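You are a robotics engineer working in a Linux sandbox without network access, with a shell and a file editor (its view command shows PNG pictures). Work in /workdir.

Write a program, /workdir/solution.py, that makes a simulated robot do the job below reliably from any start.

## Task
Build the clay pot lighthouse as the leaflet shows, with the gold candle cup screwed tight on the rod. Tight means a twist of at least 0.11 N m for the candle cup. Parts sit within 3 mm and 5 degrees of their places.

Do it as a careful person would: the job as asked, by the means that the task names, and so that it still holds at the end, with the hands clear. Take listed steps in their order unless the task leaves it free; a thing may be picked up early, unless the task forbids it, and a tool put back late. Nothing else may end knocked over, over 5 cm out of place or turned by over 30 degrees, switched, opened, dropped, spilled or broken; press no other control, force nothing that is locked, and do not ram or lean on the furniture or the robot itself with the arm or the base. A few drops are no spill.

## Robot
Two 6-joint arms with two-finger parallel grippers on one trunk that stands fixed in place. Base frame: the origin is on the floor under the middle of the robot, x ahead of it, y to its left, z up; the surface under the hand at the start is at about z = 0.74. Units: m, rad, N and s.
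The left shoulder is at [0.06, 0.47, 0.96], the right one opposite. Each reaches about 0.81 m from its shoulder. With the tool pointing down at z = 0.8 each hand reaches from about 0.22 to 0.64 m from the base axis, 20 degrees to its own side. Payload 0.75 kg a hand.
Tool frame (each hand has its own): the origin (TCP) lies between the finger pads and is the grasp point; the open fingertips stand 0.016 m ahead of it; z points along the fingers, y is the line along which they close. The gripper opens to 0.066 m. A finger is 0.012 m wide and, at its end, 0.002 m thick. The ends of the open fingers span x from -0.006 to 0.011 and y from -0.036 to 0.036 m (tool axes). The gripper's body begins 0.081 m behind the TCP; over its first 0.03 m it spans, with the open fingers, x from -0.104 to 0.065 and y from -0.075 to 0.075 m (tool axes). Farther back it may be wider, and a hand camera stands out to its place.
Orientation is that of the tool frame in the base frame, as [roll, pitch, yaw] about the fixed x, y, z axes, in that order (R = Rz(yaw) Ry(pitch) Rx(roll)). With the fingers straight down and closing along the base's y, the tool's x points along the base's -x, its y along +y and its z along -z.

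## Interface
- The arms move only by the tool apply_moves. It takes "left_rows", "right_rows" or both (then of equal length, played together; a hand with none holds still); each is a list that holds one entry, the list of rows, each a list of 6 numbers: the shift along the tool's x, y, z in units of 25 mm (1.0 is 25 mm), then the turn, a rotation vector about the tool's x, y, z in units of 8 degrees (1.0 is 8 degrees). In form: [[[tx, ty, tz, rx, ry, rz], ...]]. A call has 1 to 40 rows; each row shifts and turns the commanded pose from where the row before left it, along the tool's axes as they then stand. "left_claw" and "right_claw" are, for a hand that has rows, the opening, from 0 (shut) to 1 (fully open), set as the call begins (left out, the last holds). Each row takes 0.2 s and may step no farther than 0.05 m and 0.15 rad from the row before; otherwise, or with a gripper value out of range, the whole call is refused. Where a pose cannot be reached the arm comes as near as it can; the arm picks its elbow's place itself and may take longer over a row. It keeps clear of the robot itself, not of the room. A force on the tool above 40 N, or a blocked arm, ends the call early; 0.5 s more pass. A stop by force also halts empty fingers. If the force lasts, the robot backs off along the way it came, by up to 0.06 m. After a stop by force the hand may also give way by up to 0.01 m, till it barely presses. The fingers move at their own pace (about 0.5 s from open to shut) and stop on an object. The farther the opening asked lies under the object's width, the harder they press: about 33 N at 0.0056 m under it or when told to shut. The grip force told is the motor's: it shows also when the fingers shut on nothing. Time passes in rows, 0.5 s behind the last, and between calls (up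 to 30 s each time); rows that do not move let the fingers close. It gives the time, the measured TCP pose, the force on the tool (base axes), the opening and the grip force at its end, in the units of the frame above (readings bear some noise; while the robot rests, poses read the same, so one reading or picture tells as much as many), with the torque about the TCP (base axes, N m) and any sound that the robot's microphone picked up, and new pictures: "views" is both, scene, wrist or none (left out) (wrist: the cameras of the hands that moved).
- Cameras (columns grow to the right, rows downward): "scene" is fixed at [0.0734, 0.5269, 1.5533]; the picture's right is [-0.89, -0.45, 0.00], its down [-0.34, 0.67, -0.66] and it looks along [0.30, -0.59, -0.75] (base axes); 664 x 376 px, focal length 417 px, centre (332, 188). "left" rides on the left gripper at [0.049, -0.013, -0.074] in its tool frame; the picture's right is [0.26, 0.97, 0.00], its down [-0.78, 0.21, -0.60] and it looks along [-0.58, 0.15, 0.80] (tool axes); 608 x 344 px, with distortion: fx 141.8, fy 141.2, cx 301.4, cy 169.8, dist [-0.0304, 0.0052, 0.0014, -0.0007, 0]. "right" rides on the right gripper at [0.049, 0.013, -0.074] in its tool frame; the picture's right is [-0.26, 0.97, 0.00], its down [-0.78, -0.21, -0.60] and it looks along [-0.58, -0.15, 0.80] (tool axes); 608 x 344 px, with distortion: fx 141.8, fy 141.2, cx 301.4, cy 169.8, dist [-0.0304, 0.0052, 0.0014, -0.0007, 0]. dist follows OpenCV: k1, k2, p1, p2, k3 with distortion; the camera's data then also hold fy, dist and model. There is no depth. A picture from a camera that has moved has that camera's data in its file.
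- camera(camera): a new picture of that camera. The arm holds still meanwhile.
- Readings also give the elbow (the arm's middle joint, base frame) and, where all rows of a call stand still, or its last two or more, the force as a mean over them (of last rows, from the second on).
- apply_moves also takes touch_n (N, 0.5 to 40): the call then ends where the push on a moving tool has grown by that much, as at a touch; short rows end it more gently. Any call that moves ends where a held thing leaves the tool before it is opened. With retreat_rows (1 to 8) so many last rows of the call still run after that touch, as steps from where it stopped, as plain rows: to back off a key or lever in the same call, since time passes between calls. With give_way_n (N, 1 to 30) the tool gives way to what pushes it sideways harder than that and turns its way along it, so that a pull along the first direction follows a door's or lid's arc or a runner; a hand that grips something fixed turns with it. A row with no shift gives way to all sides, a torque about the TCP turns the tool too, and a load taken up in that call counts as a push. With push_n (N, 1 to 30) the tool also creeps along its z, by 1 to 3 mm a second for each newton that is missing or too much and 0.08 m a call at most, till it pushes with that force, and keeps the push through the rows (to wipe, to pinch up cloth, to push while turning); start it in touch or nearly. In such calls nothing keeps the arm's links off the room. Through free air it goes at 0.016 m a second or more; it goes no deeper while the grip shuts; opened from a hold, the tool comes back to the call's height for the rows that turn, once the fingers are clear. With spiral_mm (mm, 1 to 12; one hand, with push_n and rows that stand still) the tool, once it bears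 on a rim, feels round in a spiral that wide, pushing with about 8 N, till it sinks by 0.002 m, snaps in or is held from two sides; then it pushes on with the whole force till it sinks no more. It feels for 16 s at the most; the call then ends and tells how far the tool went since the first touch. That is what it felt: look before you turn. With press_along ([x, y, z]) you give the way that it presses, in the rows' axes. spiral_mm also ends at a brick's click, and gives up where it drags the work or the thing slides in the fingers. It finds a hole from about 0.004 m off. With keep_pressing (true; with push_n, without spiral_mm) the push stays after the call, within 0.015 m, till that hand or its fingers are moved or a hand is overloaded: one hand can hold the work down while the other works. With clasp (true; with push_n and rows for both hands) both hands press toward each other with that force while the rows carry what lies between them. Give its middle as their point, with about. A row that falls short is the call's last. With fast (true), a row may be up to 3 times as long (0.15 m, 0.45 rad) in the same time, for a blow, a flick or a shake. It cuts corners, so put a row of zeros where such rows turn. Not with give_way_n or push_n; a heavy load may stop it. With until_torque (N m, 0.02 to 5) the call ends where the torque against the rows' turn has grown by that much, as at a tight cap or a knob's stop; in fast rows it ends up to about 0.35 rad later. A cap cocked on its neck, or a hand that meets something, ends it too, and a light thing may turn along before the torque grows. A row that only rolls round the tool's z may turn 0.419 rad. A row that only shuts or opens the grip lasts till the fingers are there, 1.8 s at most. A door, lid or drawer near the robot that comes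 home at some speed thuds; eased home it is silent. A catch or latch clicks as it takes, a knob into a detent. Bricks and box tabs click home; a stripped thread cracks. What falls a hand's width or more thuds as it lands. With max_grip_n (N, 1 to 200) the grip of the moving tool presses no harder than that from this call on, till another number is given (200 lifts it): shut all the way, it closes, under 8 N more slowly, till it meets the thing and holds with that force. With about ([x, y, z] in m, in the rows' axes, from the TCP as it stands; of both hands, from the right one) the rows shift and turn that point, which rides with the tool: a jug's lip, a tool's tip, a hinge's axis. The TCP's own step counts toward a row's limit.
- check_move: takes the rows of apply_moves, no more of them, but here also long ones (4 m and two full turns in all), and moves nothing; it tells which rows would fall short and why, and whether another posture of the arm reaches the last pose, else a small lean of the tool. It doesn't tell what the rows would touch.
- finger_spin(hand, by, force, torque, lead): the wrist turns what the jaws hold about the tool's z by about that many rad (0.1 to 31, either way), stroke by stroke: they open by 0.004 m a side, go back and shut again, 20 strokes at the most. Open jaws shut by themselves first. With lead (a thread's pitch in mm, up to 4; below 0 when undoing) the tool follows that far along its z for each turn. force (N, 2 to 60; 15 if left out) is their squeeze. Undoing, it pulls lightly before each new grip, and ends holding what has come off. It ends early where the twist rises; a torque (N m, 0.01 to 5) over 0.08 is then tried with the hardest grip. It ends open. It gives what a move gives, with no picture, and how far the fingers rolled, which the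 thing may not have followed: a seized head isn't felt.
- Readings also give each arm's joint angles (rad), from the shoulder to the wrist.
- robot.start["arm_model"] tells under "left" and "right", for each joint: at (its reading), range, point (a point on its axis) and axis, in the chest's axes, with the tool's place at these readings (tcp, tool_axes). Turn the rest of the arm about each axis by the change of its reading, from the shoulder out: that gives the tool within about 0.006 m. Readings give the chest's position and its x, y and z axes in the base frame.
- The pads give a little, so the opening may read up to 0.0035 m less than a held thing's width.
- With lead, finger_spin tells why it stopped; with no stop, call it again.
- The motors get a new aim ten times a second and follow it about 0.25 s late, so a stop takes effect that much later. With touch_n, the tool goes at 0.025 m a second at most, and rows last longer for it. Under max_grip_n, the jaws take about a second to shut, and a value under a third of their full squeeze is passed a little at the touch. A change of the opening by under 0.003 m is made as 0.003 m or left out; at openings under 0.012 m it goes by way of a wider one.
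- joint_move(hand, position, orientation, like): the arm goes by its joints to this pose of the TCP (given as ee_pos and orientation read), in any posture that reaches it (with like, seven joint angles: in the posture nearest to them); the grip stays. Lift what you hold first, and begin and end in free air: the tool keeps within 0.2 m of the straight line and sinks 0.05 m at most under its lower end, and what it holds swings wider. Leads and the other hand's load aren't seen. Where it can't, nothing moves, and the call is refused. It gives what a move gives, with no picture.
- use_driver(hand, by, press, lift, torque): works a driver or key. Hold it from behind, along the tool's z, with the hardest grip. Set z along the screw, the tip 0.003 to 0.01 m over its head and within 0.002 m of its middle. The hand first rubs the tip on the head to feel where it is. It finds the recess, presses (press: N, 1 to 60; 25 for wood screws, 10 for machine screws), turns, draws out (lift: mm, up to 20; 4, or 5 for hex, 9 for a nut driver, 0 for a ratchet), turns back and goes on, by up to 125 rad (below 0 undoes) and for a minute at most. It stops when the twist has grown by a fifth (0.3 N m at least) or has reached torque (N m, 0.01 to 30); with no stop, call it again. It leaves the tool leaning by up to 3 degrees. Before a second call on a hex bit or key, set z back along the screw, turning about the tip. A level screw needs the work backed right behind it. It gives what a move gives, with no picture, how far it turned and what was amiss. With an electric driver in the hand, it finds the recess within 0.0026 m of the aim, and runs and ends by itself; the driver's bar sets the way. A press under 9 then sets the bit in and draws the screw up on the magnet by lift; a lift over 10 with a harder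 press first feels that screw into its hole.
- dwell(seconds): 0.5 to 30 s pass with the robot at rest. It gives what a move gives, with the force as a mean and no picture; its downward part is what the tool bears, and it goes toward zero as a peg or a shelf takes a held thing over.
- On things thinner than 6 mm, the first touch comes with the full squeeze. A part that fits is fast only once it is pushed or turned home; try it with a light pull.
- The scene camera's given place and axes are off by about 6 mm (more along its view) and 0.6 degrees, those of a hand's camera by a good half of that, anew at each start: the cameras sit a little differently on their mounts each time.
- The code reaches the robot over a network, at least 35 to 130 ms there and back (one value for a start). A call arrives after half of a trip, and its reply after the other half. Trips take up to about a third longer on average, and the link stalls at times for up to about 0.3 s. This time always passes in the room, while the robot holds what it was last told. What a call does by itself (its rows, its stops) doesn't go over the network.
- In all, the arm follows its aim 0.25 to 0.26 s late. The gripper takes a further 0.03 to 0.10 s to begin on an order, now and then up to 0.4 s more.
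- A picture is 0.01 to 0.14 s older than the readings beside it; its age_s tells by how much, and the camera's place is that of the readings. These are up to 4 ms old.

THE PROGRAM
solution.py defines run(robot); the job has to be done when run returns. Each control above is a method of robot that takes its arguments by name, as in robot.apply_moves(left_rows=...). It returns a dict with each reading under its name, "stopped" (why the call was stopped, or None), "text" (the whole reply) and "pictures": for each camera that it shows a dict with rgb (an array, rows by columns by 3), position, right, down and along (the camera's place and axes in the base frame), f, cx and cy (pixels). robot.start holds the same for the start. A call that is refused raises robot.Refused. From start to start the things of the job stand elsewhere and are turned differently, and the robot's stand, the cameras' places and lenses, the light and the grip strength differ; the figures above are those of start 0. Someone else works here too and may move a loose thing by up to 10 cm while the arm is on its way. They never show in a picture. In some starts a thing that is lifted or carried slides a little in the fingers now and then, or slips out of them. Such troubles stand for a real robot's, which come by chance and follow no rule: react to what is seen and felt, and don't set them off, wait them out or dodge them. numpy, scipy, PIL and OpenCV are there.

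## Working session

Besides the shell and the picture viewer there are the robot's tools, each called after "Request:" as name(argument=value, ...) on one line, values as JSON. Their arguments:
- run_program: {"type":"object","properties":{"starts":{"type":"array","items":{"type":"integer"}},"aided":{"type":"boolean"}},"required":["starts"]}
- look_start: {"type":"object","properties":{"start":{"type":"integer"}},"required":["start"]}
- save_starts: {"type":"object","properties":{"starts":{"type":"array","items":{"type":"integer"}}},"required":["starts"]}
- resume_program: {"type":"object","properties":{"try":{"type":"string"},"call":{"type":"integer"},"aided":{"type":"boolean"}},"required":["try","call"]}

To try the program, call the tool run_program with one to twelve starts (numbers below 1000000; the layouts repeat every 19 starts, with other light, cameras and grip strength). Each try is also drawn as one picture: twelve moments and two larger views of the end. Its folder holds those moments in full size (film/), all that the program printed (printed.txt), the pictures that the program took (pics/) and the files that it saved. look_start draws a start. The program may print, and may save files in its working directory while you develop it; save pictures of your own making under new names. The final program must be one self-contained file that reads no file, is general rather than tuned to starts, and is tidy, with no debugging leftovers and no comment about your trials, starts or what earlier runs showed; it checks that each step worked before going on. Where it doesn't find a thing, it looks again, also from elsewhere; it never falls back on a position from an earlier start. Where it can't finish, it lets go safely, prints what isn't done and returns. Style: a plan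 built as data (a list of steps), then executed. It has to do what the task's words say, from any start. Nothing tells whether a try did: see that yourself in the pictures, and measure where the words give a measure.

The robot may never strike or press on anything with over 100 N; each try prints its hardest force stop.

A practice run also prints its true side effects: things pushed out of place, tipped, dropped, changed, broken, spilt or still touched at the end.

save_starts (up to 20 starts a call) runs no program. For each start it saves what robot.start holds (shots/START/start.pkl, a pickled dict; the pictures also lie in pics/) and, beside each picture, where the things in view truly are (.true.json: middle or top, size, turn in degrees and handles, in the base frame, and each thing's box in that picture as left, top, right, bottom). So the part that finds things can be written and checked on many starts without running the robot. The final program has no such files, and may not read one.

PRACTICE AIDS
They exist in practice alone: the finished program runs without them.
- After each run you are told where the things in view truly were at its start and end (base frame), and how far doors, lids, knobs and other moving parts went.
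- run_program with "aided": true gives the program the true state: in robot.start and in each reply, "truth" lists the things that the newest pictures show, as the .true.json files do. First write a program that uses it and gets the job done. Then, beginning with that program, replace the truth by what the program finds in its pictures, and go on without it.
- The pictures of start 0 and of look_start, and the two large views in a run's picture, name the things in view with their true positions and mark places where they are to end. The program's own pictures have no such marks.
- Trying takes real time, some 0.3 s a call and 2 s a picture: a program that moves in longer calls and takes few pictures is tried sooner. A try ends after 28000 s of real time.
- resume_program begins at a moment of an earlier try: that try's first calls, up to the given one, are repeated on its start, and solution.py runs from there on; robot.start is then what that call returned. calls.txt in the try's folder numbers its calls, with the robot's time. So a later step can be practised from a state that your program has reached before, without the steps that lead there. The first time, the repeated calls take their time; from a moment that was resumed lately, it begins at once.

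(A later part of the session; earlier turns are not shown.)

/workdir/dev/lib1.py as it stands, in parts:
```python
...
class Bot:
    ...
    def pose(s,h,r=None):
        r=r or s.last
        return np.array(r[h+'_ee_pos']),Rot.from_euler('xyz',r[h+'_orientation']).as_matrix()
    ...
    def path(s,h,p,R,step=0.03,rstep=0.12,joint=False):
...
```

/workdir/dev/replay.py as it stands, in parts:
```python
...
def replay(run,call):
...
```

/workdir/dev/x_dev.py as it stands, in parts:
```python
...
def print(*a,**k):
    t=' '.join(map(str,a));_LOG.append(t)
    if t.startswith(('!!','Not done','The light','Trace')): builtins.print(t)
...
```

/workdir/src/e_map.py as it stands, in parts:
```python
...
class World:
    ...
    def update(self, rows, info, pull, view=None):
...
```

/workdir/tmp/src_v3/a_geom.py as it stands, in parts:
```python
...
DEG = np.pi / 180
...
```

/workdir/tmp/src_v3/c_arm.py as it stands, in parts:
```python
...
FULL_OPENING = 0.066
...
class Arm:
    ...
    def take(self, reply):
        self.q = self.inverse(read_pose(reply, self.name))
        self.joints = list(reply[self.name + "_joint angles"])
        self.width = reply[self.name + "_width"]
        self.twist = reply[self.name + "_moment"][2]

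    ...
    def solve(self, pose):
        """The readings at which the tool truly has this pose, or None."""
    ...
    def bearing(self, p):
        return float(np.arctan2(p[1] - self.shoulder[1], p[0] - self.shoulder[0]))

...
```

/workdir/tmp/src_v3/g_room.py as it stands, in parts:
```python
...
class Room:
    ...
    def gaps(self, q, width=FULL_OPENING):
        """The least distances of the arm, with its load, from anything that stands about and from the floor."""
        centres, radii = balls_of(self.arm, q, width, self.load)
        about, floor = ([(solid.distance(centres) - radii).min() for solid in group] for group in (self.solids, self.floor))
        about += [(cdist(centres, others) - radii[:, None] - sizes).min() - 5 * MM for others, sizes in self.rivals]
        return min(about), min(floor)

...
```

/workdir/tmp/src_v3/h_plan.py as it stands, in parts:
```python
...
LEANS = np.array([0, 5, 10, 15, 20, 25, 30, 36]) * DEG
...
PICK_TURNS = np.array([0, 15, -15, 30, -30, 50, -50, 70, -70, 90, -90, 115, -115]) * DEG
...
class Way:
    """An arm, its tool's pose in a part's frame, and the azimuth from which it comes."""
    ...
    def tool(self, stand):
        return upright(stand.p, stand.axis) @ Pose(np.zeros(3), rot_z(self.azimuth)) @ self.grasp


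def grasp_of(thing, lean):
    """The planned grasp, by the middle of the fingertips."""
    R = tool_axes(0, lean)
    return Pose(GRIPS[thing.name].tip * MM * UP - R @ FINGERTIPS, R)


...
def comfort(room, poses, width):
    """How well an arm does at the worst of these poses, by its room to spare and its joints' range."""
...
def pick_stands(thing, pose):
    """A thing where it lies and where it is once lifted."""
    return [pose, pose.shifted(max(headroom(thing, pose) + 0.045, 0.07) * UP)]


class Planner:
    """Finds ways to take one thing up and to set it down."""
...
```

```bash
cd /workdir; sed -n 125,190p src/i_build.py; cat dev/x_dev.py dev/sh.sh dev/replay.py
```

```text
        self.travel(arm, way.tool(pick_stands(thing, planned)[1]), claw=FULL_OPENING)
        seen = thing in self.look([arm])
        if not seen or thing.upset or self.world.on_edge(thing.shape, thing.middle()):
            seen = refind(self.world, self.views[arm.name], thing) or seen
        if not seen:
            self.lose(thing, "is not where it was", upset=False)
        return self.still_suits(thing, way, planned)

    def still_suits(self, thing, way, planned):
        room = Room(self.world, way.arm, skip=[thing])
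        return (length(thing.pose.p - planned.p) < 0.03 and angle(thing.pose.axis, planned.axis) < 12 * DEG
                and np.isfinite(comfort(room, [way.tool(thing.pose)], FULL_OPENING)))

    def pick(self, thing, way):
        """Takes a thing up. Tells whether it did; if not, the thing needs another way."""
        if not self.approach(thing, way):
            return False
        arm, grip, planned = way.arm, GRIPS[thing.name], thing.pose
        for rise in (headroom(thing, planned) + 0.012, 0):
            before = thing.pose
            self.close_in(arm, way.tool(thing.pose).shifted(rise * UP), upways=(3 if rise else 1.2) * MM)
            seen = self.look([arm], None if rise else [thing])
            if thing.missed or not self.still_suits(thing, way, planned) or not rise and length(thing.pose.p - before.p) > 5 * MM:
                self.withdraw(arm)
                return False
        self.driver.trim(arm, arm.true_pose()(FINGERTIPS), way.tool(thing.pose)(FINGERTIPS), 1 * MM, 1.5 * MM)
        self.driver.claw(arm, 0, max_grip_n=grip.force)
        if abs(arm.width - grip.width * MM) > 5 * MM:
            raise Halt(f"the fingers missed the {thing.name}")
        pose, aloft = thing.pose, self.world.on_tower(thing, thing.pose)
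        self.world.put(thing, pose, spread(1.5 * MM, 3 * DEG), arm)
        if aloft:
            self.lift_off(thing)
        else:
            self.lift(arm, way.tool(pick_stands(thing, pose)[1]))
        self.check_hold(thing)
        return True

    def lift(self, arm, goal):
        """Raises a load, allowing for its weight where the arm falls short."""
        for _ in range(3):
            self.driver.glide(arm, goal, 0.008)
            if arm.true_pose().p[2] > goal.p[2] - 8 * MM:
                return
            arm.burden += min((arm.command() - arm.q - arm.lag(arm.q, -np.ones(6)))[1], 0)

    def lift_off(self, thing):
        """Draws a held thing up off the tower in short steps, righting it on the way."""
        arm = thing.holder
        grip = arm.true_pose()(FINGERTIPS)
        for _ in range(12):
            if thing.where()(thing.shape.hull)[:, 2].min() > self.world.top() + 0.02:
                return
            tool, turn = arm.true_pose(), rotvec(swing(thing.where().axis, UP))
            R = rot(turn * min(1, 8 * DEG / max(length(turn), 1e-6))) @ tool.R
            self.driver.glide(arm, Pose(np.r_[grip[:2], tool(FINGERTIPS)[2] + 0.02] - R @ FINGERTIPS, R), 0.004)

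    def check_hold(self, thing, arms=(), things=None):
        """Looks at a held thing and halts if it has left the fingers."""
        self.look([thing.holder, *arms], things)
        if has_slipped(thing):
            raise Halt(f"the {thing.name} slipped out of the fingers")

    def carrying(self, thing, foot, azimuth):
        """The pose of the tool at which its load stands upright on that point."""
        return Way(0, thing.holder, grasp_in_hand(thing), azimuth).tool(upright(foot))


# ======== development wrapper
import base64, zlib, traceback, sys, builtins
_LOG=[]
def print(*a,**k):
    t=' '.join(map(str,a));_LOG.append(t)
    if t.startswith(('!!','Not done','The light','Trace')): builtins.print(t)
_Builder=Builder
def short(v): return '['+' '.join('%.1f'%x for x in v)+']'
class DevBuilder(_Builder):
    rec=[]
    def n(s): return len(s.driver.robot.log)-1
    def look(s,arms,things=None):
        global track
        notes=[];real=track
        def spy(w,v,t):
            sg=[];acc=w.accept
            def a2(v,t,g):
                ok=acc(v,t,g);sg.append(('+' if ok else '-')+('%.2f'%g.support if g else ''));return ok
            w.accept=a2
            try: r=real(w,v,t)
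            finally: del w.accept
            if sg: notes.append(f'{v.arm.name[0]}:{t.name[:3]}'+''.join(sg))
            return r
        track=spy
        try: seen=_Builder.look(s,arms,things)
        finally: track=real
        W=s.world;T=s.driver.robot.T
        print(f'   look {s.n()} {sys._getframe(1).f_code.co_name}',' '.join(notes))
        for t in W.known():
            if t.holder and t.name in T:
                d=(t.middle()-W.base.middle())*1e3 if W.base.pose else np.zeros(3);tr=(np.array(T[t.name]['centre'])-T['base']['centre'])*1e3
                print(f'      {t.name} vs base est {short(d)} true {short(tr)} tilt {angle(t.where().axis,UP)/DEG:.1f}/{T[t.name]["tilt"]} inhand {short(t.pose.p*1e3)} {short(t.pose.axis*57.3)} w {t.holder.width}')
        for name,v in s.views.items():
            s.rec.append((s.n(),name,'',(v.pose.p,v.pose.R),{t.name:(W.seen_pose(v,t).p,t.where().R) for t in W.known()},np.packbits(v.mask)))
        return seen
    def pick(s,t,way):
        print(f'  pick {t.name} {way.arm.name} lean {angle(way.grasp.axis,-UP)/DEG:.0f} turn {(way.azimuth-way.arm.bearing(t.pose.p))/DEG:.0f} score {way.score:.2f} @{s.n()}');return _Builder.pick(s,t,way)
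    def set_down(s,t,spot):
        print(f'  set_down {t.name} {spot} @{s.n()}');return _Builder.set_down(s,t,spot)
    def __init__(s,robot):
        _Builder.__init__(s,robot);D=s.driver;dip,trim=D.dip,D.trim
        def dip2(arm,point,h,f):
            p0=point();r=dip(arm,point,h,f);print(f'   dip {r} moved {short((point()-p0)*1e3)} left {(point()[2]-h)*1e3:.1f} @{s.n()}');return r
        play=D.play
        def play2(arm,cs,**k):
            play(arm,cs,**k)
            if sys._getframe(1).f_code.co_name=='stroke':
                if arm.twist>.09 and D.robot.T: D.pictures([s.world.other(arm)]);s.line(arm,'t')
                s.tw.append('%.0f'%(arm.twist*100))
        def trim2(arm,point,goal,*a):
            n=s.n();loc=arm.true_pose().inverse()(point);trim(arm,point,goal,*a)
            if s.n()>n: print(f'    trim {s.n()-n}x {short((goal-point)*1e3)} -> {short((goal-arm.true_pose()(loc))*1e3)}')
        D.dip,D.play,D.trim=dip2,play2,trim2
    def line(s,arm,tag):
        T=s.driver.robot.T;W=s.world;cup=s.things['cup']
        print('    turn',tag,'@%d'%s.n(),'q6 %.2f'%(arm.q[5]*arm.sign),'M %.2f'%arm.twist,'w',arm.width,'tip',short((arm.flange()([0,0,.016])-W.base.pose.p)*1e3),'tilt %.1f'%(angle(arm.flange().axis,-UP)/DEG),'est %.1f'%((cup.pose.p-W.base.pose.p)[2]*1e3),
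          *(('| rel',(T['cup']['yaw']-T['base']['yaw'])%360,T['cup']['foot_top_z'][0],'base',T['base']['yaw'],T['base']['centre'][:2],T['base']['tilt']) if T else ()))
    def stroke(s,arm,*a):
        s.tw=[];r=_Builder.stroke(s,arm,*a);print('    twists',' '.join(s.tw));s.line(arm,'end');return r
    def is_seated(s,fit,w):
        t,b=s.things[fit.part],s.world.base;tie=s.world.tie;o=[]
        def note(): o.append(short((t.middle()-b.point(fit.seat*MM+t.shape.height/2))*1e3)+' tilt %.1f'%(angle(t.pose.axis,b.pose.axis)/DEG))
        s.world.tie=lambda *a:(note(),tie(*a));r=_Builder.is_seated(s,fit,w);del s.world.tie;note();T=s.driver.robot.T
        print(f'  seated {r} {t.name} {o[0]} upset {t.upset}',*((short((np.array(T[t.name]['centre'])-T['base']['centre'])*1e3),T[t.name]['tilt']) if t.name in T else ()));return r
    def release(s,t):
        print(f'   release {t.name} foot {(t.point(0)[2]-BOARD_TOP)*1e3:.1f} true',s.driver.robot.T.get(t.name,{}).get('foot_top_z'),f'@{s.n()}');return _Builder.release(s,t)
    def report(s):
        T=s.driver.robot.T
        print('  truth',' '.join(f"{n}{short((np.array(T[n]['centre'])-T['base']['centre'])[:2]*1e3)}z{(T[n]['foot_top_z'][0]-.749)*1e3:.0f}t{T[n]['tilt']}" for n,t in s.things.items() if n in T and t.built),'| err',' '.join(f"{n[:3]}{length(t.middle()-T[n]['centre'])*1e3:.0f}" if t.pose else n+':none' for n,t in s.things.items() if n in T))
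    def dump(s):
        W=s.world;P=lambda p:None if p is None else (p.p,p.R)
        return dict(cov=W.cov,board=P(W.board),arms=[(a.flaws,P(a.mount),P(a.aim),a.slack,a.shoulder) for a in s.arms],things={n:(P(t.pose),t.holder and t.holder.name,t.seat,t.upset) for n,t in s.things.items()},T=s.driver.robot.T,tight=s.tight)
def restore(robot,st):
    start=dict(robot.start);pic=dict(position=[0,0,0],right=[1,0,0],down=[0,1,0],along=[0,0,1])
    start['pictures']={'left':pic,'right':pic};start['arm_model']={n:{'point':[0,a[4]-np.array(start['chest position'])]} for n,a in zip(('left','right'),st['arms'])}
    robot.start=start;b=DevBuilder(robot);W=b.world;P=lambda p:None if p is None else Pose(*p);W.cov=st['cov'];W.board=P(st['board']);robot.T.update(st['T'])
    for a,(f,m,aim,l,_) in zip(b.arms,st['arms']): a.flaws,a.mount,a.aim,a.slack=f,P(m),P(aim),float(np.sum(l))
    for n,(p,h,bu,u) in st['things'].items():
        t=W.things[n];t.pose,t.seat,t.upset=P(p),bu,u;t.holder=next((a for a in b.arms if a.name==h),None)
    b.tight=st['tight'];return b
_run=run
def run(robot):
    spy=Spy(robot);first=0;states={}
    key='%.1f'%robot.start['clock']
    if key in globals().get('STATES',{}):
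        first,st,exp=pickle.loads(zlib.decompress(base64.b64decode(STATES[key])));b=restore(spy,st)
    else: b=DevBuilder(spy);exp=None
    try:
        pickle.dump(b.dump(),open('first.pkl','wb'))
        if exp: return globals()[exp](b)
        global Builder
        Builder=lambda robot:b
        for number,(title,action,*arguments) in enumerate(list(PLAN)):
            def step(b,*a,number=number,title=title,name=action.__name__):
                if number>globals().get('LAST',99): return
                n=b.n();st=pickle.dumps(b.dump());k=len(_LOG);print(f'== {number} {title} @{n} t={spy.log[-1][2]["clock"]}')
                try: getattr(b,name)(*a)
                except Halt as e: print(f'!! {title}: {e} @{b.n()}');states.setdefault(number,(n,st));raise
                if b.n()==n: del _LOG[k:]
                else: states.setdefault(number,(n,st));b.report()
            PLAN[number]=(title,step,*arguments)
        _run(spy)
    except Exception: print(traceback.format_exc())
    finally:
        open('dev.txt','w').write('\n'.join(_LOG)+'\n');spy.save();pickle.dump(b.rec,open('views.pkl','wb'));pickle.dump(states,open('states.pkl','wb'))
#!/bin/bash
# sh.sh run from-pattern [lines] [exclude]
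sed -n "/$2/,\$p" /workdir/runs/$1/dev.txt | grep -v "${4:-zzzz}" | cut -c1-${W:-190} | head -n ${3:-60}
# replay(run, call, hook): runs the run's own solution on its logged replies, stops before the reply to `call` is used; returns namespace, builder
import pickle,os,sys
class Done(BaseException): pass
def replay(run,call):
    L=pickle.load(open(f'/workdir/runs/{run}/log.pkl','rb'));ns={};exec(compile(open(f'/workdir/runs/{run}/solution.py').read(),'sol','exec'),ns)
    class R:
        class Refused(Exception): pass
        start=L[0][2];n=0
        def __getattr__(s,k):
            def f(**kw):
                R.n+=1
                if R.n>=call: raise Done()
                assert L[R.n][0]==k,(R.n,k,L[R.n][0]);return L[R.n][2]
            return f
    made=[];B=ns['DevBuilder'];init=B.__init__
    def init2(s,r): init(s,r);made.append(s)
    B.__init__=init2;os.makedirs('/tmp/rp',exist_ok=True);os.chdir('/tmp/rp');ns['Spy'].save=lambda s:None
    try: ns['run'](R())
    except Done: pass
    os.chdir('/workdir');b=made[0];b.driver.take(L[call][2])
    return ns,b,L
```

```bash
cd /workdir; cat src/a_geom.py src/c_arm.py | cut -c1-170
```

```text
"""Builds the clay pot lighthouse with two arms and their hand cameras."""
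import contextlib
import itertools
from collections import Counter
from dataclasses import dataclass

import cv2
import numpy as np
from scipy.sparse.csgraph import dijkstra
from scipy.spatial.distance import cdist
from scipy.spatial.transform import Rotation

MM = 1e-3
DEG = np.pi / 180
UP = np.array([0.0, 0.0, 1.0])


# ---------------------------------------------------------------- geometry

def unit(v):
    return v / np.maximum(np.linalg.norm(v, axis=-1, keepdims=True), 1e-12)


def length(v):
    return float(np.linalg.norm(v))


def distances(points, p):
    """How far points lie from another as seen from above."""
    return np.linalg.norm((points - p)[..., :2], axis=-1)


def rot(w):
    return cv2.Rodrigues(np.asarray(w, float))[0]


def rotvec(R):
    return Rotation.from_matrix(R).as_rotvec()


def rot_y(a):
    c, s = np.cos(a), np.sin(a)
    return np.array([[c, 0, s], [0, 1, 0], [-s, 0, c]])


def rot_z(a):
    c, s = np.cos(a), np.sin(a)
    return np.array([[c, -s, 0], [s, c, 0], [0, 0, 1]])


def skew(v):
    return np.array([[0, -v[2], v[1]], [v[2], 0, -v[0]], [-v[1], v[0], 0]])


def angle(a, b):
    return float(np.arccos(np.clip(unit(a) @ unit(b), -1, 1)))


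def swing(a, b):
    """The shortest rotation that turns direction a into direction b."""
    return rot(unit(np.cross(a, b)) * angle(a, b))


def across(axis):
    """Two unit vectors square to the axis and to each other."""
    u = unit(np.cross(axis, [0, 1.0, 0] if abs(axis[1]) < 0.9 else [1.0, 0, 0]))
    return u, np.cross(axis, u)


def heading(azimuth):
    return np.array([np.cos(azimuth), np.sin(azimuth), 0.0])


def tool_axes(azimuth, lean):
    """Tool pointing down, leaning ahead along the azimuth, its camera trailing."""
    return rot_z(azimuth) @ rot_y(-lean) @ np.diag([-1.0, 1.0, -1.0])


@dataclass
class Pose:
    p: np.ndarray
    R: np.ndarray

    def __call__(self, points):
        return np.asarray(points) @ self.R.T + self.p

    def __matmul__(self, other):
        return Pose(self(other.p), self.R @ other.R)

    def inverse(self):
        return Pose(-self.R.T @ self.p, self.R.T)

    def shifted(self, d):
        return Pose(self.p + d, self.R)

    def nudged(self, twist):
        return Pose(self.p + twist[:3], rot(twist[3:6]) @ self.R)

    def to(self, other):
        """The twist that leads from this pose to the other."""
        return np.r_[other.p - self.p, rotvec(other.R @ self.R.T)]

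    @property
    def axis(self):
        return self.R[:, 2]


def upright(p, axis=UP):
    return Pose(np.array(p, float), swing(UP, axis) if axis @ UP > -0.999 else rot_y(np.pi))


def carry_over(lever):
    """Turns a twist about one point into the same twist about a point that lever away."""
    return np.block([[np.eye(3), -skew(lever)], [np.zeros((3, 3)), np.eye(3)]])


# ---------------------------------------------------------------- the arms

ELBOW_OFFSET, UPPER_ARM, FOREARM, HAND = 0.0596, 0.3, 0.3, 0.2
JOINT_LOW = np.array([-3.0, -1.7, 0.36, -1.6, 0.28, -2.95])
JOINT_HIGH = np.array([3.0, 1.18, 2.95, 1.6, 2.12, 2.95])
JOINT_PACE = np.array([1.5, 1.5, 1.2, 1, 1, 0.8])
FULL_OPENING = 0.066
# How far the arm may differ from its readings: joint zeros, place and tilt of the
# shoulder, place and tilt of the tool, sag of shoulder, elbow and wrist.
FLAW_SIGMA = np.array([0.02, 0.015, 0.02, 0.05, 0.035, 0.04, 0.004, 0.004, 0.003, 0.006, 0.006,
                       0.001, 0.001, 0.001, 0.004, 0.004, 0.01, 0.01, 0.01])
# Straight edges of a finger: (x, outward from the pad, z) of both ends, in the tool's frame.
FINGER_EDGES = np.array([[(-1.61, 0.14, 15), (-23.91, 6.19, -48)], [(-1.5, 0, 16.17), (7.5, 0, 16.6)],
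                         [(8.76, 2.88, 15), (16.52, 18.05, -22)]]) * MM
FINGER_HULLS = [np.array(h) * MM for h in (
    [(-2, 0, 16.5), (8.5, 0, 16.5), (-2, 2.5, 16.5), (8.5, 2.5, 16.5),
     (-27, 6, -56), (26, 6, -56), (-27, 32, -56), (24, 32, -56)],
    [(-27, 6, -52), (-27, 34, -52), (24, 5, -38), (24, 28, -38), (34, 6, -52), (34, 32, -52),
     (34, 6, -60), (34, 34, -60), (-27, 6, -81), (-27, 36, -81), (24, 6, -81), (24, 36, -81)])]
HAND_HULLS = [np.array(list(itertools.product(*box))) * MM for box in (
    [(-104, 65), (-75, 75), (-81, -125)], [(-40, 60), (-40, 40), (-125, -240)])]


class Halt(Exception):
    """A step cannot go on as it is."""


def read_pose(reply, name):
    return Pose(np.array(reply[name + "_ee_pos"], float),
                Rotation.from_euler("xyz", reply[name + "_orientation"]).as_matrix())


def joint_line(start, end, step):
    n = int(np.max(abs(end - start) * JOINT_PACE) / step) + 1
    return [start + (end - start) * (k + 1) / n for k in range(n)]


class Arm:
    """Kinematics of one arm, as read and as calibrated, and what it was last told."""

    def __init__(self, name, start):
        self.name = name
        self.sign = 1 if name == "right" else -1
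        self.shoulder = np.array(start["chest position"]) + start["arm_model"][name]["point"][1]
        self.flaws = np.zeros(len(FLAW_SIGMA))
        self.aim, self.adrift = read_pose(start, name), False
        self.slack = self.burden = 0.0
        self.take(start)
        self.mount = self.aim.inverse() @ camera_pose(start["pictures"][name])

    def take(self, reply):
        self.q = self.inverse(read_pose(reply, self.name))
        self.joints = list(reply[self.name + "_joint angles"])
        self.width = reply[self.name + "_width"]
        self.twist = reply[self.name + "_moment"][2]

    def command(self):
        return self.inverse(self.aim)

    def lag(self, q, way):
        """By how much each joint trails its command while it goes that way (0: while it is relaxed).
        The shoulder's slack is this arm's own share, its burden what a heavy load adds when raised."""
        upper, fore, hand = np.sin([q[1] + 0.2, q[1] + q[2], q[1] + q[2] + q[4]])
        reach = (upper + fore) / 2 + hand / 6
        shoulder = 0.025 - 0.049 * reach + self.slack + self.burden * (0.7 - 0.3 * way[1])
        droop = np.array([0, shoulder, 0, 0, -0.02 * hand, 0])
        friction = np.array([0.003, 0.013 + 0.009 * reach, 0.011, 0.004, 0.005, 0.004])
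        return droop + way * friction

    def chain(self, q):
        """Elbow, wrist and tool as the motors tell them."""
        R = rot_z(self.sign * q[0]) @ rot_y(q[1])
        elbow = self.shoulder + R @ [ELBOW_OFFSET, 0, UPPER_ARM]
        R = R @ rot_y(q[2])
        wrist = elbow + FOREARM * R[:, 2]
        R = R @ rot_z(self.sign * q[3]) @ rot_y(q[4]) @ rot_z(self.sign * q[5])
        return elbow, wrist, Pose(wrist + HAND * R[:, 2], R)

    def forward(self, q):
        return self.chain(q)[2]

    def inverse(self, pose):
        """Joint angles for a pose as read; beyond reach, those of the stretched arm."""
        w = pose.p - HAND * pose.axis - self.shoulder
        upper, kink = np.hypot(ELBOW_OFFSET, UPPER_ARM), np.arctan2(ELBOW_OFFSET, UPPER_ARM)
        bend = np.arccos(np.clip((w @ w - upper ** 2 - FOREARM ** 2) / (2 * upper * FOREARM), -1, 1))
        pan = np.arctan2(w[1], w[0])
        lift = (np.arctan2(np.hypot(w[0], w[1]), w[2]) - kink
                - np.arctan2(FOREARM * np.sin(bend), upper + FOREARM * np.cos(bend)))
        M = (rot_z(pan) @ rot_y(lift + bend + kink)).T @ pose.R
        return np.array([self.sign * pan, lift, bend + kink, self.sign * np.arctan2(M[1, 2], M[0, 2]),
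                         np.arccos(np.clip(M[2, 2], -1, 1)), self.sign * np.arctan2(M[2, 1], -M[2, 0])])

    def true_pose(self, q=None, flaws=None):
        """Where the tool is at these readings, by the calibration."""
        q = self.q if q is None else q
        f = self.flaws if flaws is None else flaws
        fore = q[1] + q[2]
        sag = f[16:19] * np.sin([q[1], fore, fore + q[4]])
        tool = self.forward(q + f[:6] + [0, sag[0], sag[1], 0, sag[2], 0])
        tilt = rot([f[9], f[10], 0])
        stand = Pose(self.shoulder + f[6:9] - tilt @ self.shoulder, tilt)
        return stand @ tool @ Pose(f[11:14], rot([f[14], f[15], 0]))

    def flange(self):
        """The tool's frame about whose z the wrist truly rolls."""
        return self.true_pose(flaws=np.r_[self.flaws[:11], np.zeros(5), self.flaws[16:]])

    def point_jacobian(self, point):
        """How the joints move a point of the room that rides with the hand."""
        local = self.true_pose().inverse()(point)
        return np.array([(self.true_pose(self.q + d)(local) - point) / 1e-5 for d in np.eye(6) * 1e-5]).T

    def flaw_jacobian(self, q=None):
        here = self.true_pose(q)
        return np.array([here.to(self.true_pose(q, self.flaws + d)) / 1e-5
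                         for d in np.eye(len(self.flaws)) * 1e-5]).T

    def solve(self, pose):
        """The readings at which the tool truly has this pose, or None."""
        plain = self.inverse(pose)
        if np.any((plain < JOINT_LOW - 0.16) | (plain > JOINT_HIGH + 0.16)):
            return None
        q = plain - self.flaws[:6]
        for _ in range(4):
            q = q + plain - self.inverse(self.true_pose(q))
        fits = np.all((q > JOINT_LOW) & (q < JOINT_HIGH))
        return q if fits and length(self.true_pose(q).p - pose.p) < 0.2 * MM else None

    def bearing(self, p):
        return float(np.arctan2(p[1] - self.shoulder[1], p[0] - self.shoulder[0]))

    def finger_hulls(self, width=None):
        half = [0, (self.width if width is None else width) / 2, 0]
        return [(hull + half) * [1, side, 1] for side in (1, -1) for hull in FINGER_HULLS]

    def body_hulls(self):
        """Corners of boxes around the hand and the links, in the base frame."""
        elbow, wrist, _ = self.chain(self.q)
        cube = np.array(list(itertools.product((-0.04, 0.04), repeat=3)))
        links = [np.vstack([a + cube, b + cube]) for a, b in ((self.shoulder, elbow), (elbow, wrist))]
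        return [self.true_pose()(hull) for hull in HAND_HULLS] + links
```

```bash
cd /workdir; sed -n 190,222p src/i_build.py; ls runs | tail -14; dev/sh.sh 024_start14 "== 10" 70
```

```text
        return Way(0, thing.holder, grasp_in_hand(thing), azimuth).tool(upright(foot))

    def placing(self, thing, stands):
        way = Planner(self.world, thing).place(thing.holder, grasp_in_hand(thing), stands)
        if not np.isfinite(way.score):
            raise Halt(f"the {thing.name} cannot be set down as it is held")
        return way.azimuth

    def lower(self, thing, foot, azimuth):
        """Lowers a held thing straight down till it stands on a point, or goes no farther."""
        arm = thing.holder
        for _ in range(8):
            height = thing.point(0)[2]
            goal = max(height - 0.03, foot[2] + 0.01) if height > foot[2] + 0.016 else foot[2]
            self.driver.glide(arm, self.carrying(thing, np.r_[foot[:2], goal], azimuth), 0.004 if goal > foot[2] else 0.002)
            if goal == foot[2] or thing.point(0)[2] > height - 1 * MM:
                break
        self.driver.dip(arm, lambda: thing.point(0), foot[2] + 0.5 * MM, foot[2] + 4 * MM)

    def release(self, thing):
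        arm, pose = thing.holder, thing.where()
        arm.burden = 0.0
        self.driver.relax(arm)
        self.driver.claw(arm, arm.width + RELEASE)
        self.world.put(thing, pose, spread(2 * MM, 2 * DEG))

    def set_down(self, thing, spot):
        arm = thing.holder
        stands = pick_stands(thing, upright(spot))
        azimuth = self.placing(thing, stands)
        self.travel(arm, self.carrying(thing, stands[1].p, azimuth))
        self.check_hold(thing)
        room = Room(self.world, arm)
023_start4
023_start7
024_start0
024_start1
024_start10
024_start11
024_start12
024_start13
024_start14
024_start15
024_start5
024_start6
024_start8
024_start9
== 10 put the roof on the tube @607 t=849.4
  pick roof right lean 25 turn -115 score 1.61 @607
   look 612 approach r:roo+0.89
    trim 2x [3.8 3.2 2.2] -> [0.0 0.7 1.4]
   look 616 pick r:roo+0.92
    trim 5x [0.6 1.4 0.1] -> [0.6 1.1 0.7]
   look 623 pick r:roo+0.93
    trim 2x [0.6 0.9 0.5] -> [0.7 0.8 0.5]
   look 628 check_hold r:roo+0.98
      roof vs base est [-0.8 -380.9 2.4] true [-1.0 -382.0 2.0] tilt 2.5/0 inhand [15.7 0.1 42.2] [-22.0 0.2 -52.9] w 0.0161
   # 629 apply_moves {'stopped': 'stopped in row 6 (right hand): the held thing left the tool; the commanded pose is now the measured one', 'stopped in row 6 (right hand)': 'the held thing l
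!! put the roof on the tube: stopped in row 6 (right hand): the held thing left the tool; the commanded pose is now the measured one @629
Could not put the roof on the tube: stopped in row 6 (right hand): the held thing left the tool; the commanded pose is now the measured one
   look 635 recover l:red+1.00 l:bas+0.91
== 10 put the roof on the tube @635 t=891.7
  pick roof right lean 25 turn -115 score 1.61 @635
   look 638 approach r:roo+0.97
  pick roof right lean 25 turn 90 score 1.68 @638
   look 641 approach r:roo+1.00 r:red+1.00 r:bas+0.97 r:whi+0.97 r:blu+1.00 r:sau+0.97 r:tub+0.97
  pick roof right lean 25 turn -115 score 1.61 @641
   look 644 approach r:roo+0.91
  pick roof right lean 25 turn 90 score 1.68 @644
   look 647 approach r:roo+1.00 r:red+1.00 r:bas+0.92 r:whi+0.97 r:blu+0.95 r:sau+0.92 r:tub+0.97
  pick roof right lean 25 turn -115 score 1.61 @647
   look 650 approach r:roo+0.93
  pick roof right lean 25 turn 90 score 1.68 @650
   look 653 approach r:roo+1.00 r:red+1.00 r:bas+0.95 r:whi+0.93 r:blu+0.97 r:sau+0.96 r:tub+0.97
  pick roof right lean 25 turn -115 score 1.61 @653
   look 656 approach r:roo+0.97
  pick roof right lean 25 turn 90 score 1.68 @656
   look 659 approach r:roo+1.00 r:red+1.00 r:bas+0.86 r:whi+1.00 r:blu+0.97 r:sau+0.94 r:tub+0.97
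!! put the roof on the tube: the roof could not be taken up @659
Could not put the roof on the tube: the roof could not be taken up
== 10 put the roof on the tube @663 t=968.3
  pick roof right lean 25 turn -115 score 1.61 @663
   look 666 approach r:roo+0.98
  pick roof right lean 25 turn 90 score 1.68 @666
   look 669 approach r:roo+1.00 r:red+1.00 r:bas+0.97 r:whi+0.96 r:blu+0.95 r:sau+1.00 r:tub+0.94
  pick roof right lean 25 turn -115 score 1.61 @669
   look 672 approach r:roo+0.93
  pick roof right lean 25 turn 90 score 1.68 @672
   look 675 approach r:roo+1.00 r:red+1.00 r:bas+1.00 r:whi+0.97 r:blu+1.00 r:sau+0.89 r:tub+0.97
  pick roof right lean 25 turn -115 score 1.61 @675
   look 678 approach r:roo+0.95
  pick roof right lean 25 turn 90 score 1.68 @678
   look 681 approach r:roo+1.00 r:red+1.00 r:bas+0.95 r:whi+1.00 r:blu+1.00 r:sau+0.94 r:tub+0.97
  pick roof right lean 25 turn -115 score 1.61 @681
   look 684 approach r:roo+0.94
  pick roof right lean 25 turn 90 score 1.68 @684
   look 687 approach r:roo+1.00 r:red+1.00 r:bas+1.00 r:whi+1.00 r:blu+1.00 r:sau+1.00 r:tub+0.97
!! put the roof on the tube: the roof could not be taken up @687
Could not put the roof on the tube: the roof could not be taken up
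== 10 put the roof on the tube @691 t=1049.6
  pick roof right lean 25 turn -115 score 1.61 @691
   look 694 approach r:roo+0.99
  pick roof right lean 25 turn 90 score 1.68 @694
   look 697 approach r:roo+1.00 r:red+1.00 r:bas+1.00 r:whi+1.00 r:blu+0.97 r:sau+0.96 r:tub+0.97
  pick roof right lean 25 turn -115 score 1.61 @697
   look 700 approach r:roo+0.95
  pick roof right lean 25 turn 90 score 1.68 @700
   look 703 approach r:roo+1.00 r:red+1.00 r:bas+1.00 r:whi+1.00 r:blu+1.00 r:sau+1.00 r:tub+0.97
  pick roof right lean 25 turn -115 score 1.61 @703
   look 706 approach r:roo+0.93
  pick roof right lean 25 turn 90 score 1.68 @706
   look 709 approach r:roo+1.00 r:red+1.00 r:bas+1.00 r:whi+1.00 r:blu+1.00 r:sau+1.00 r:tub+0.97
  pick roof right lean 25 turn -115 score 1.61 @709
   look 712 approach r:roo+0.99
  pick roof right lean 25 turn 90 score 1.68 @712
   look 715 approach r:roo+1.00 r:red+1.00 r:bas+1.00 r:whi+1.00 r:blu+1.00 r:sau+1.00 r:tub+0.94
!! put the roof on the tube: the roof could not be taken up @715
```

```bash
cd /workdir; cat > tmp/t14.py <<'E'
import sys;sys.path.insert(0,'dev')
import pickle,numpy as np
src=open('dev/replay.py').read().replace("b.driver.take(L[call][2])","[a.take(L[call][2]) for a in b.arms]")
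open('dev/replay.py','w').write(src)
exec(src)
ns,b,L=replay('024_start14',639)
globals().update(ns)
W=b.world;t=W.things['roof']
print(t.pose.p,t.pose.axis,W.board.p,[ (n,np.round(x.pose.p,3)) for n,x in W.things.items() if x.pose])
P=Planner(W,t);room=P.rooms['right'];arm=room.arm
for lean in LEANS:
  for turn in PICK_TURNS:
    w=Way(0,arm,grasp_of(t,lean),arm.bearing(t.pose.p)+turn);out=[]
    for s in pick_stands(t,t.pose):
        q=arm.solve(w.tool(s))
        out.append('none' if q is None else '%.1f/%.1f'%tuple(np.array(room.gaps(q))*1e3))
    if lean in LEANS[[0,3,5]]: print(int(lean/DEG+.5),int(turn/DEG),out, comfort(room,map(w.tool,pick_stands(t,t.pose)),FULL_OPENING))
E
OMP_NUM_THREADS=1 timeout 550 python3 tmp/t14.py; cat src/e_map.py
```

```text
!! put the roof on the tube: stopped in row 6 (right hand): the held thing left the tool; the commanded pose is now the measured one @629


# ---------------------------------------------------------------- what is where

TABLE_TOP, BOARD_TOP = 0.740, 0.749
BOARD_HALF = np.array([0.28, 0.26])
LEAFLET_FOOT, LEAFLET_HALF, LEAFLET_TOP = 0.078, 0.21, np.array([0.271, 0, 0.265])
VIEW_SIGMA = np.array([0.4 * MM] * 3 + [0.1 * DEG] * 3)
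# How far the flaws of an arm drift while its joints turn by one radian.
DRIFT_SIGMA = np.r_[0, 0, 0, np.full(3, 0.002), np.full(3, 0.7 * MM), np.zeros(10)]


def spread(shift, turn):
    return np.diag(np.r_[np.broadcast_to(shift, 3), np.broadcast_to(turn, 3)] ** 2.0)


def weaken(info, pull, error):
    """What is left of a measurement that may be off by any share of that error."""
    bearing = info @ error
    gain = bearing / (1 + error @ bearing)
    return info - np.outer(gain, bearing), pull - gain * (error @ pull)


@dataclass(eq=False)
class Thing:
    name: str
    slot: slice
    pose: Pose = None
    holder: Arm = None
    seat: float = None
    upset: bool = False
    missed: int = 0

    @property
    def built(self):
        return self.seat is not None

    @property
    def shape(self):
        return SHAPES[self.name]

    def where(self):
        return self.holder.true_pose() @ self.pose if self.holder else self.pose

    def point(self, height):
        return self.where()([0, 0, height])

    def middle(self):
        return self.point(self.shape.height / 2)


class World:
    """A Kalman filter over the flaws of both arms and the poses of all parts.
    A held part's pose is kept in the frame of the hand that holds it."""

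    def __init__(self, arms):
        self.arms = arms
        self.board = None
        n = len(FLAW_SIGMA)
        self.slots = {arm.name: slice(i * n, (i + 1) * n) for i, arm in enumerate(arms)}
        self.postures = {arm.name: arm.q for arm in arms}
        self.things = {name: Thing(name, slice(2 * n + 6 * i, 2 * n + 6 * i + 6)) for i, name in enumerate(SHAPES)}
        self.base = self.things["base"]
        self.size = 2 * n + 6 * len(SHAPES) + 6
        self.eye = slice(self.size - 6, self.size)
        self.cov = np.diag(np.r_[FLAW_SIGMA, FLAW_SIGMA, np.ones(self.size - 2 * n)] ** 2)
        for arm in arms:
            rows = np.zeros((3, self.size))
            typical = Pose(arm.shoulder + [0.33, 0.3 * arm.sign, -0.12], tool_axes(0, 0))
            rows[:, self.slots[arm.name]] = arm.flaw_jacobian(arm.inverse(typical))[:3]
            self.measure(rows, np.zeros(3), np.full(3, 7 * MM))

    def known(self):
        return [thing for thing in self.things.values() if thing.pose is not None]

    def tower(self):
        return [self.base] + [thing for thing in self.things.values() if thing.built]

    def top(self):
        return max(thing.point(thing.shape.height)[2] for thing in self.tower())

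    def on_tower(self, thing, pose):
        """Whether a thing at that pose lies on the base or hangs on what stands there."""
        body = pose(thing.shape.body)
        return (thing is not self.base and self.base.pose is not None and body[:, 2].min() > BOARD_TOP + 0.011
                and distances(body.mean(0), self.base.where().p) < 0.06)

    def forget(self, thing):
        for part in self.tower() if thing is self.base else [thing]:
            part.pose = part.holder = None
        thing.seat = None

    def held(self, arm):
        return [thing for thing in self.known() if thing.holder is arm]

    def other(self, arm):
        return self.arms[arm is self.arms[0]]

    def reset(self, slot, cov):
        self.cov[slot, :] = self.cov[:, slot] = 0
        self.cov[slot, slot] = cov

    def put(self, thing, pose, cov, holder=None):
        thing.pose = holder.true_pose().inverse() @ pose if holder else pose
        thing.holder, thing.seat, thing.missed = holder, None, 0
        self.reset(thing.slot, cov)

    def loosen(self, things, shift, turn=0.0):
        """Allows for the things having moved together, turning about the first."""
        rows = np.zeros((self.size, 6))
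        for thing in things:
            rows[thing.slot] = carry_over(thing.pose.p - things[0].pose.p)
        self.cov += rows @ spread(shift, turn) @ rows.T

    def update(self, rows, info, pull, view=None):
        cross = self.cov @ rows.T
        blend = np.linalg.inv(np.eye(len(info)) + info @ rows @ cross)
        x = cross @ blend @ pull
        self.cov -= cross @ blend @ info @ cross.T
        self.cov = (self.cov + self.cov.T) / 2
        before = view.arm.true_pose() @ view.arm.mount if view else None
        for arm in self.arms:
            arm.flaws = arm.flaws + x[self.slots[arm.name]]
        for thing in self.known():
            thing.pose = thing.pose.nudged(x[thing.slot])
        if view:
            view.pose = view.pose.nudged(x[self.eye]).nudged(before.to(view.arm.true_pose() @ view.arm.mount))

    def measure(self, rows, error, sigma):
        self.update(rows, np.diag(sigma ** -2.0), error / sigma ** 2)

    def rest(self, thing, height):
        """Tells the filter that a thing stands level at that height."""
        rows = np.zeros((3, self.size))
        rows[:, thing.slot] = np.eye(6)[2:5]
        error = np.r_[height - thing.pose.p[2], rotvec(swing(thing.pose.axis, UP))[:2]]
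        self.measure(rows, error, np.array([0.3 * MM, 0.1 * DEG, 0.1 * DEG]))

    def tie(self, thing, height, play=1 * MM):
        """Tells the filter that a thing sits on the base's axis at that height, within its play."""
        thing.seat = height
        rows = np.zeros((5, self.size))
        rows[:, thing.slot] = np.eye(6)[:5]
        rows[:, self.base.slot] = -carry_over(height * UP)[:5]
        error = np.r_[self.base.point(height) - thing.pose.p, rotvec(swing(thing.pose.axis, self.base.pose.axis))[:2]]
        self.measure(rows, error, np.array([play, play, 0.6 * MM, 0.5 * DEG, 0.5 * DEG]))

    def ground(self, p):
        """The height of the surface under a point, how far it lies outside the board, and which way is out."""
        local = self.board.inverse()(p)[:2]
        i = np.argmax(abs(local) - BOARD_HALF)
        beyond = abs(local[i]) - BOARD_HALF[i]
        return BOARD_TOP if beyond < 0 else TABLE_TOP, beyond, self.board.R[:, i] * np.sign(local[i])

    def on_edge(self, shape, p):
        return -0.015 < self.ground(p)[1] < shape.radius + 0.02

    def lay(self, thing, pose, doubt):
        """Enters a thing as lying about there. The base takes along what is built on it."""
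        self.put(thing, pose, spread(doubt, 8 * DEG))
        if self.on_tower(thing, pose):
            return
        height, edge = self.ground(thing.middle())[0], self.on_edge(thing.shape, thing.middle())
        if not edge and angle(pose.axis, UP) < (8 if thing.upset else 20) * DEG:
            self.rest(thing, height)
        else:
            rows = np.zeros((1, self.size))
            rows[0, thing.slot][2] = 1
            error = (TABLE_TOP + 2 * MM if edge else height) - pose(thing.shape.body)[:, 2].min()
            self.measure(rows, np.array([error]), np.array([4 * MM]))
        for part in self.tower()[1:] if thing is self.base else []:
            part.pose = upright(thing.point(part.seat))
            self.reset(part.slot, spread(0.1, 8 * DEG))
            self.tie(part, part.seat)

    def open_view(self, picture, arm):
        view = View(picture, arm.true_pose() @ arm.mount)
        view.arm = arm
        view.flaw_rows = {hand.name: hand.flaw_jacobian() for hand in self.arms}
        self.reset(self.eye, np.diag(VIEW_SIGMA ** 2))
        for hand in self.arms:
            slot, turned = self.slots[hand.name], length((hand.q - self.postures[hand.name])[:5])
            self.cov[slot, slot] += np.diag(DRIFT_SIGMA ** 2 * turned)
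            self.postures[hand.name] = hand.q
            tool = hand.true_pose()
            for hull in hand.finger_hulls():
                view.cover(tool(hull), 2 if hand is arm else 3)
            if hand is not arm:
                for hull in hand.body_hulls():
                    view.cover(hull)
        return view

    def relative_rows(self, view, thing):
        """How the state moves a thing against the view's camera."""
        rows = np.zeros((6, self.size))
        at = thing.where().p
        rows[:, thing.slot] = np.kron(np.eye(2), thing.holder.true_pose().R) if thing.holder else np.eye(6)
        if thing.holder is view.arm:
            return rows
        rows[:, self.eye] = -carry_over(at - view.pose.p)
        for arm, sign in ((thing.holder, 1), (view.arm, -1)):
            if arm:
                rows[:, self.slots[arm.name]] = sign * carry_over(at - arm.true_pose().p) @ view.flaw_rows[arm.name]
        return rows

    def seen_pose(self, view, thing):
        if thing.holder is view.arm:
            return view.pose @ view.arm.mount.inverse() @ thing.pose
        return thing.where()

    def blockers(self, view, thing):
        way = unit(thing.middle() - view.pose.p)
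        near = []
        for other in self.known():
            if other is not thing:
                room = sum(np.hypot(t.shape.radius, t.shape.height / 2) for t in (thing, other))
                if length(np.cross(other.middle() - view.pose.p, way)) < room:
                    near.append((other.shape, self.seen_pose(view, other)))
        return near

    def in_view(self, view, thing):
        """The share of a thing's rim that should show in a view."""
        way = thing.middle() - view.pose.p
        if angle(way, view.pose.axis) > 62 * DEG or length(way) > 0.3 + 7 * thing.shape.radius:
            return 0
        pose = self.seen_pose(view, thing)
        whole = thing.shape.outline(pose, view.pose.p, 4 * view.pixel_size(thing.middle()))[2]
        shown = visible_outline(view, thing.shape, pose, self.blockers(view, thing), 4)[2]
        return np.count_nonzero(shown) / max(np.count_nonzero(whole), 1)

    def sight(self, view, thing, doubt=spread(0.4 * MM, 0.3 * DEG)):
        """Looks for a thing where it is expected. Gives the sighting, if enough of it shows."""
        pose = self.seen_pose(view, thing)
        rows = self.relative_rows(view, thing)
        cov = rows @ self.cov @ rows.T + doubt
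        blockers = self.blockers(view, thing)
        start = best_shift(view, thing.shape, pose, cov, blockers)
        return fit_outline(view, thing.shape, start, pose, 2 * cov, blockers)

    def accept(self, view, thing, sighting):
        """Takes a sighting into the filter, unless it is poor or at odds with the rest."""
        if sighting is None or sighting.support < 0.6:
            return False
        rows = self.relative_rows(view, thing)
        expected = self.seen_pose(view, thing)
        found = Pose(sighting.pose.p, swing(expected.axis, sighting.pose.axis) @ expected.R)
        pull = sighting.pull + sighting.info @ expected.to(found)
        cov = rows @ self.cov @ rows.T
        info, away = sighting.info, thing.middle() - view.pose.p
        # Edges are seen a little off, the same way each time. That falsifies a part's tilt, most of all when it
        # is seen along its axis, and its distance, which shows only in its size.
        for turn in across(expected.axis):
            pivot = np.linalg.solve(info[:3, :3] + np.eye(3) / (10 * MM) ** 2, -info[:3, 3:] @ turn)
            info, pull = weaken(info, pull, np.r_[pivot, turn] * (1.2 + 4 * (unit(away) @ expected.axis) ** 6) * DEG)
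        for side in across(unit(away)):
            info, pull = weaken(info, pull, np.r_[side, 0, 0, 0] * 0.1 * view.pixel_size(thing.middle()))
        for doubt, limit in ((0.006, 25), (0.06, 15))[:1 if thing.holder else 2]:
            info, pull = weaken(info, pull, np.r_[away, 0, 0, 0] * doubt)
            step = np.linalg.solve(np.linalg.inv(cov) + info, pull)
            if step @ np.linalg.solve(cov, step) < limit:
                self.update(rows, info, pull, view)
                thing.missed = 0
                return True
        return False
```

```bash
cd /workdir; sed -i 's/^globals().update(ns)/globals().update(ns);del print/' tmp/t14.py; OMP_NUM_THREADS=1 timeout 550 python3 tmp/t14.py
```

```text
!! put the roof on the tube: stopped in row 6 (right hand): the held thing left the tool; the commanded pose is now the measured one @629
[ 0.35  -0.306  0.743] [-0.101  0.213  0.972] [ 0.56  -0.008  0.749] [('base', array([0.355, 0.059, 0.749])), ('red', array([0.355, 0.059, 0.769])), ('white', array([0.355, 0.059, 0.817])), ('blue', array([0.355, 0.059, 0.857])), ('saucer', array([0.355, 0.06 , 0.897])), ('cup', array([0.356, 0.058, 0.901])), ('candle', array([0.356, 0.058, 0.918])), ('tube', array([0.355, 0.059, 0.901])), ('roof', array([ 0.35 , -0.306,  0.743]))]
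0 0 ['73.0/14.1', '73.0/84.1'] 1.9141506253024365
0 14 ['68.1/14.3', '76.7/84.3'] 1.9142544163986528
0 -14 ['68.6/14.1', '70.0/84.1'] 1.9140660825204958
0 29 ['61.0/15.1', '71.2/85.1'] 1.9143705493154684
0 -29 ['67.3/14.4', '67.3/84.4'] 1.914006426606057
0 50 ['57.5/21.3', '69.2/86.8'] 1.9145311393262932
0 -50 ['70.4/15.8', '70.4/85.8'] 1.9139722765999163
0 70 ['56.8/23.6', '71.1/89.2'] 1.9146807415950737
0 -70 ['69.7/17.8', '78.0/87.8'] 1.913993543742252
0 90 ['57.8/20.8', '71.7/90.8'] 1.9148013124100693
0 -90 ['60.2/20.4', '70.6/90.4'] 1.9140680018011549
0 115 ['40.3/17.6', '80.3/87.6'] 1.9148891202460443
0 -115 ['58.0/23.9', '70.0/88.2'] 1.9142222485080473
15 0 ['49.4/13.0', '58.5/83.0'] 1.4455664649301907
15 14 ['47.9/13.7', '64.3/83.7'] 1.3895498301047668
15 -14 ['42.6/12.8', '54.3/82.8'] 1.5539655047655891
15 29 ['46.7/16.0', '62.4/84.9'] 1.434675110240169
15 -29 ['40.5/13.2', '50.3/83.2'] 1.6773643416736588
15 50 ['52.5/21.5', '66.3/87.1'] 1.6257081953947663
15 -50 ['45.3/14.4', '51.3/84.4'] 1.8081598846777402
15 70 ['61.3/24.5', '73.8/89.8'] 1.8282056013505101
15 -70 ['48.6/16.5', '63.6/86.5'] 1.8264580792673635
15 90 ['72.2/21.5', '80.7/91.5'] 1.9887150423566857
15 -90 ['47.0/19.1', '62.5/89.1'] 1.848073332422033
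15 115 ['66.1/18.0', '96.4/88.0'] 1.9969164401928277
15 -115 ['56.7/22.8', '69.4/86.9'] 1.7040464187718076
25 0 ['35.9/12.1', '46.0/82.1'] 0.9350322597670859
25 14 ['none', '57.1/82.8'] -inf
25 -14 ['27.4/11.9', '41.0/81.9'] 1.3275488918042018
25 29 ['none', '57.4/84.0'] -inf
25 -29 ['24.9/12.3', '36.3/82.3'] 1.5770443924094903
25 50 ['49.9/21.7', '64.8/86.3'] 1.1306395682431647
25 -50 ['30.9/13.6', '41.2/83.6'] 1.7408575800032768
25 70 ['64.7/25.1', '75.9/88.9'] 1.6641133419449197
25 -70 ['36.0/15.7', '51.7/85.7'] 1.7826239685307537
25 90 ['82.0/20.6', '87.0/90.6'] 1.9222161587183664
25 -90 ['39.2/18.3', '57.9/88.3'] 1.8199727131146641
25 115 ['85.5/17.2', '106.8/87.2'] 1.9523906275886027
25 -115 ['56.4/22.2', '65.6/86.1'] 1.567235858003467
```

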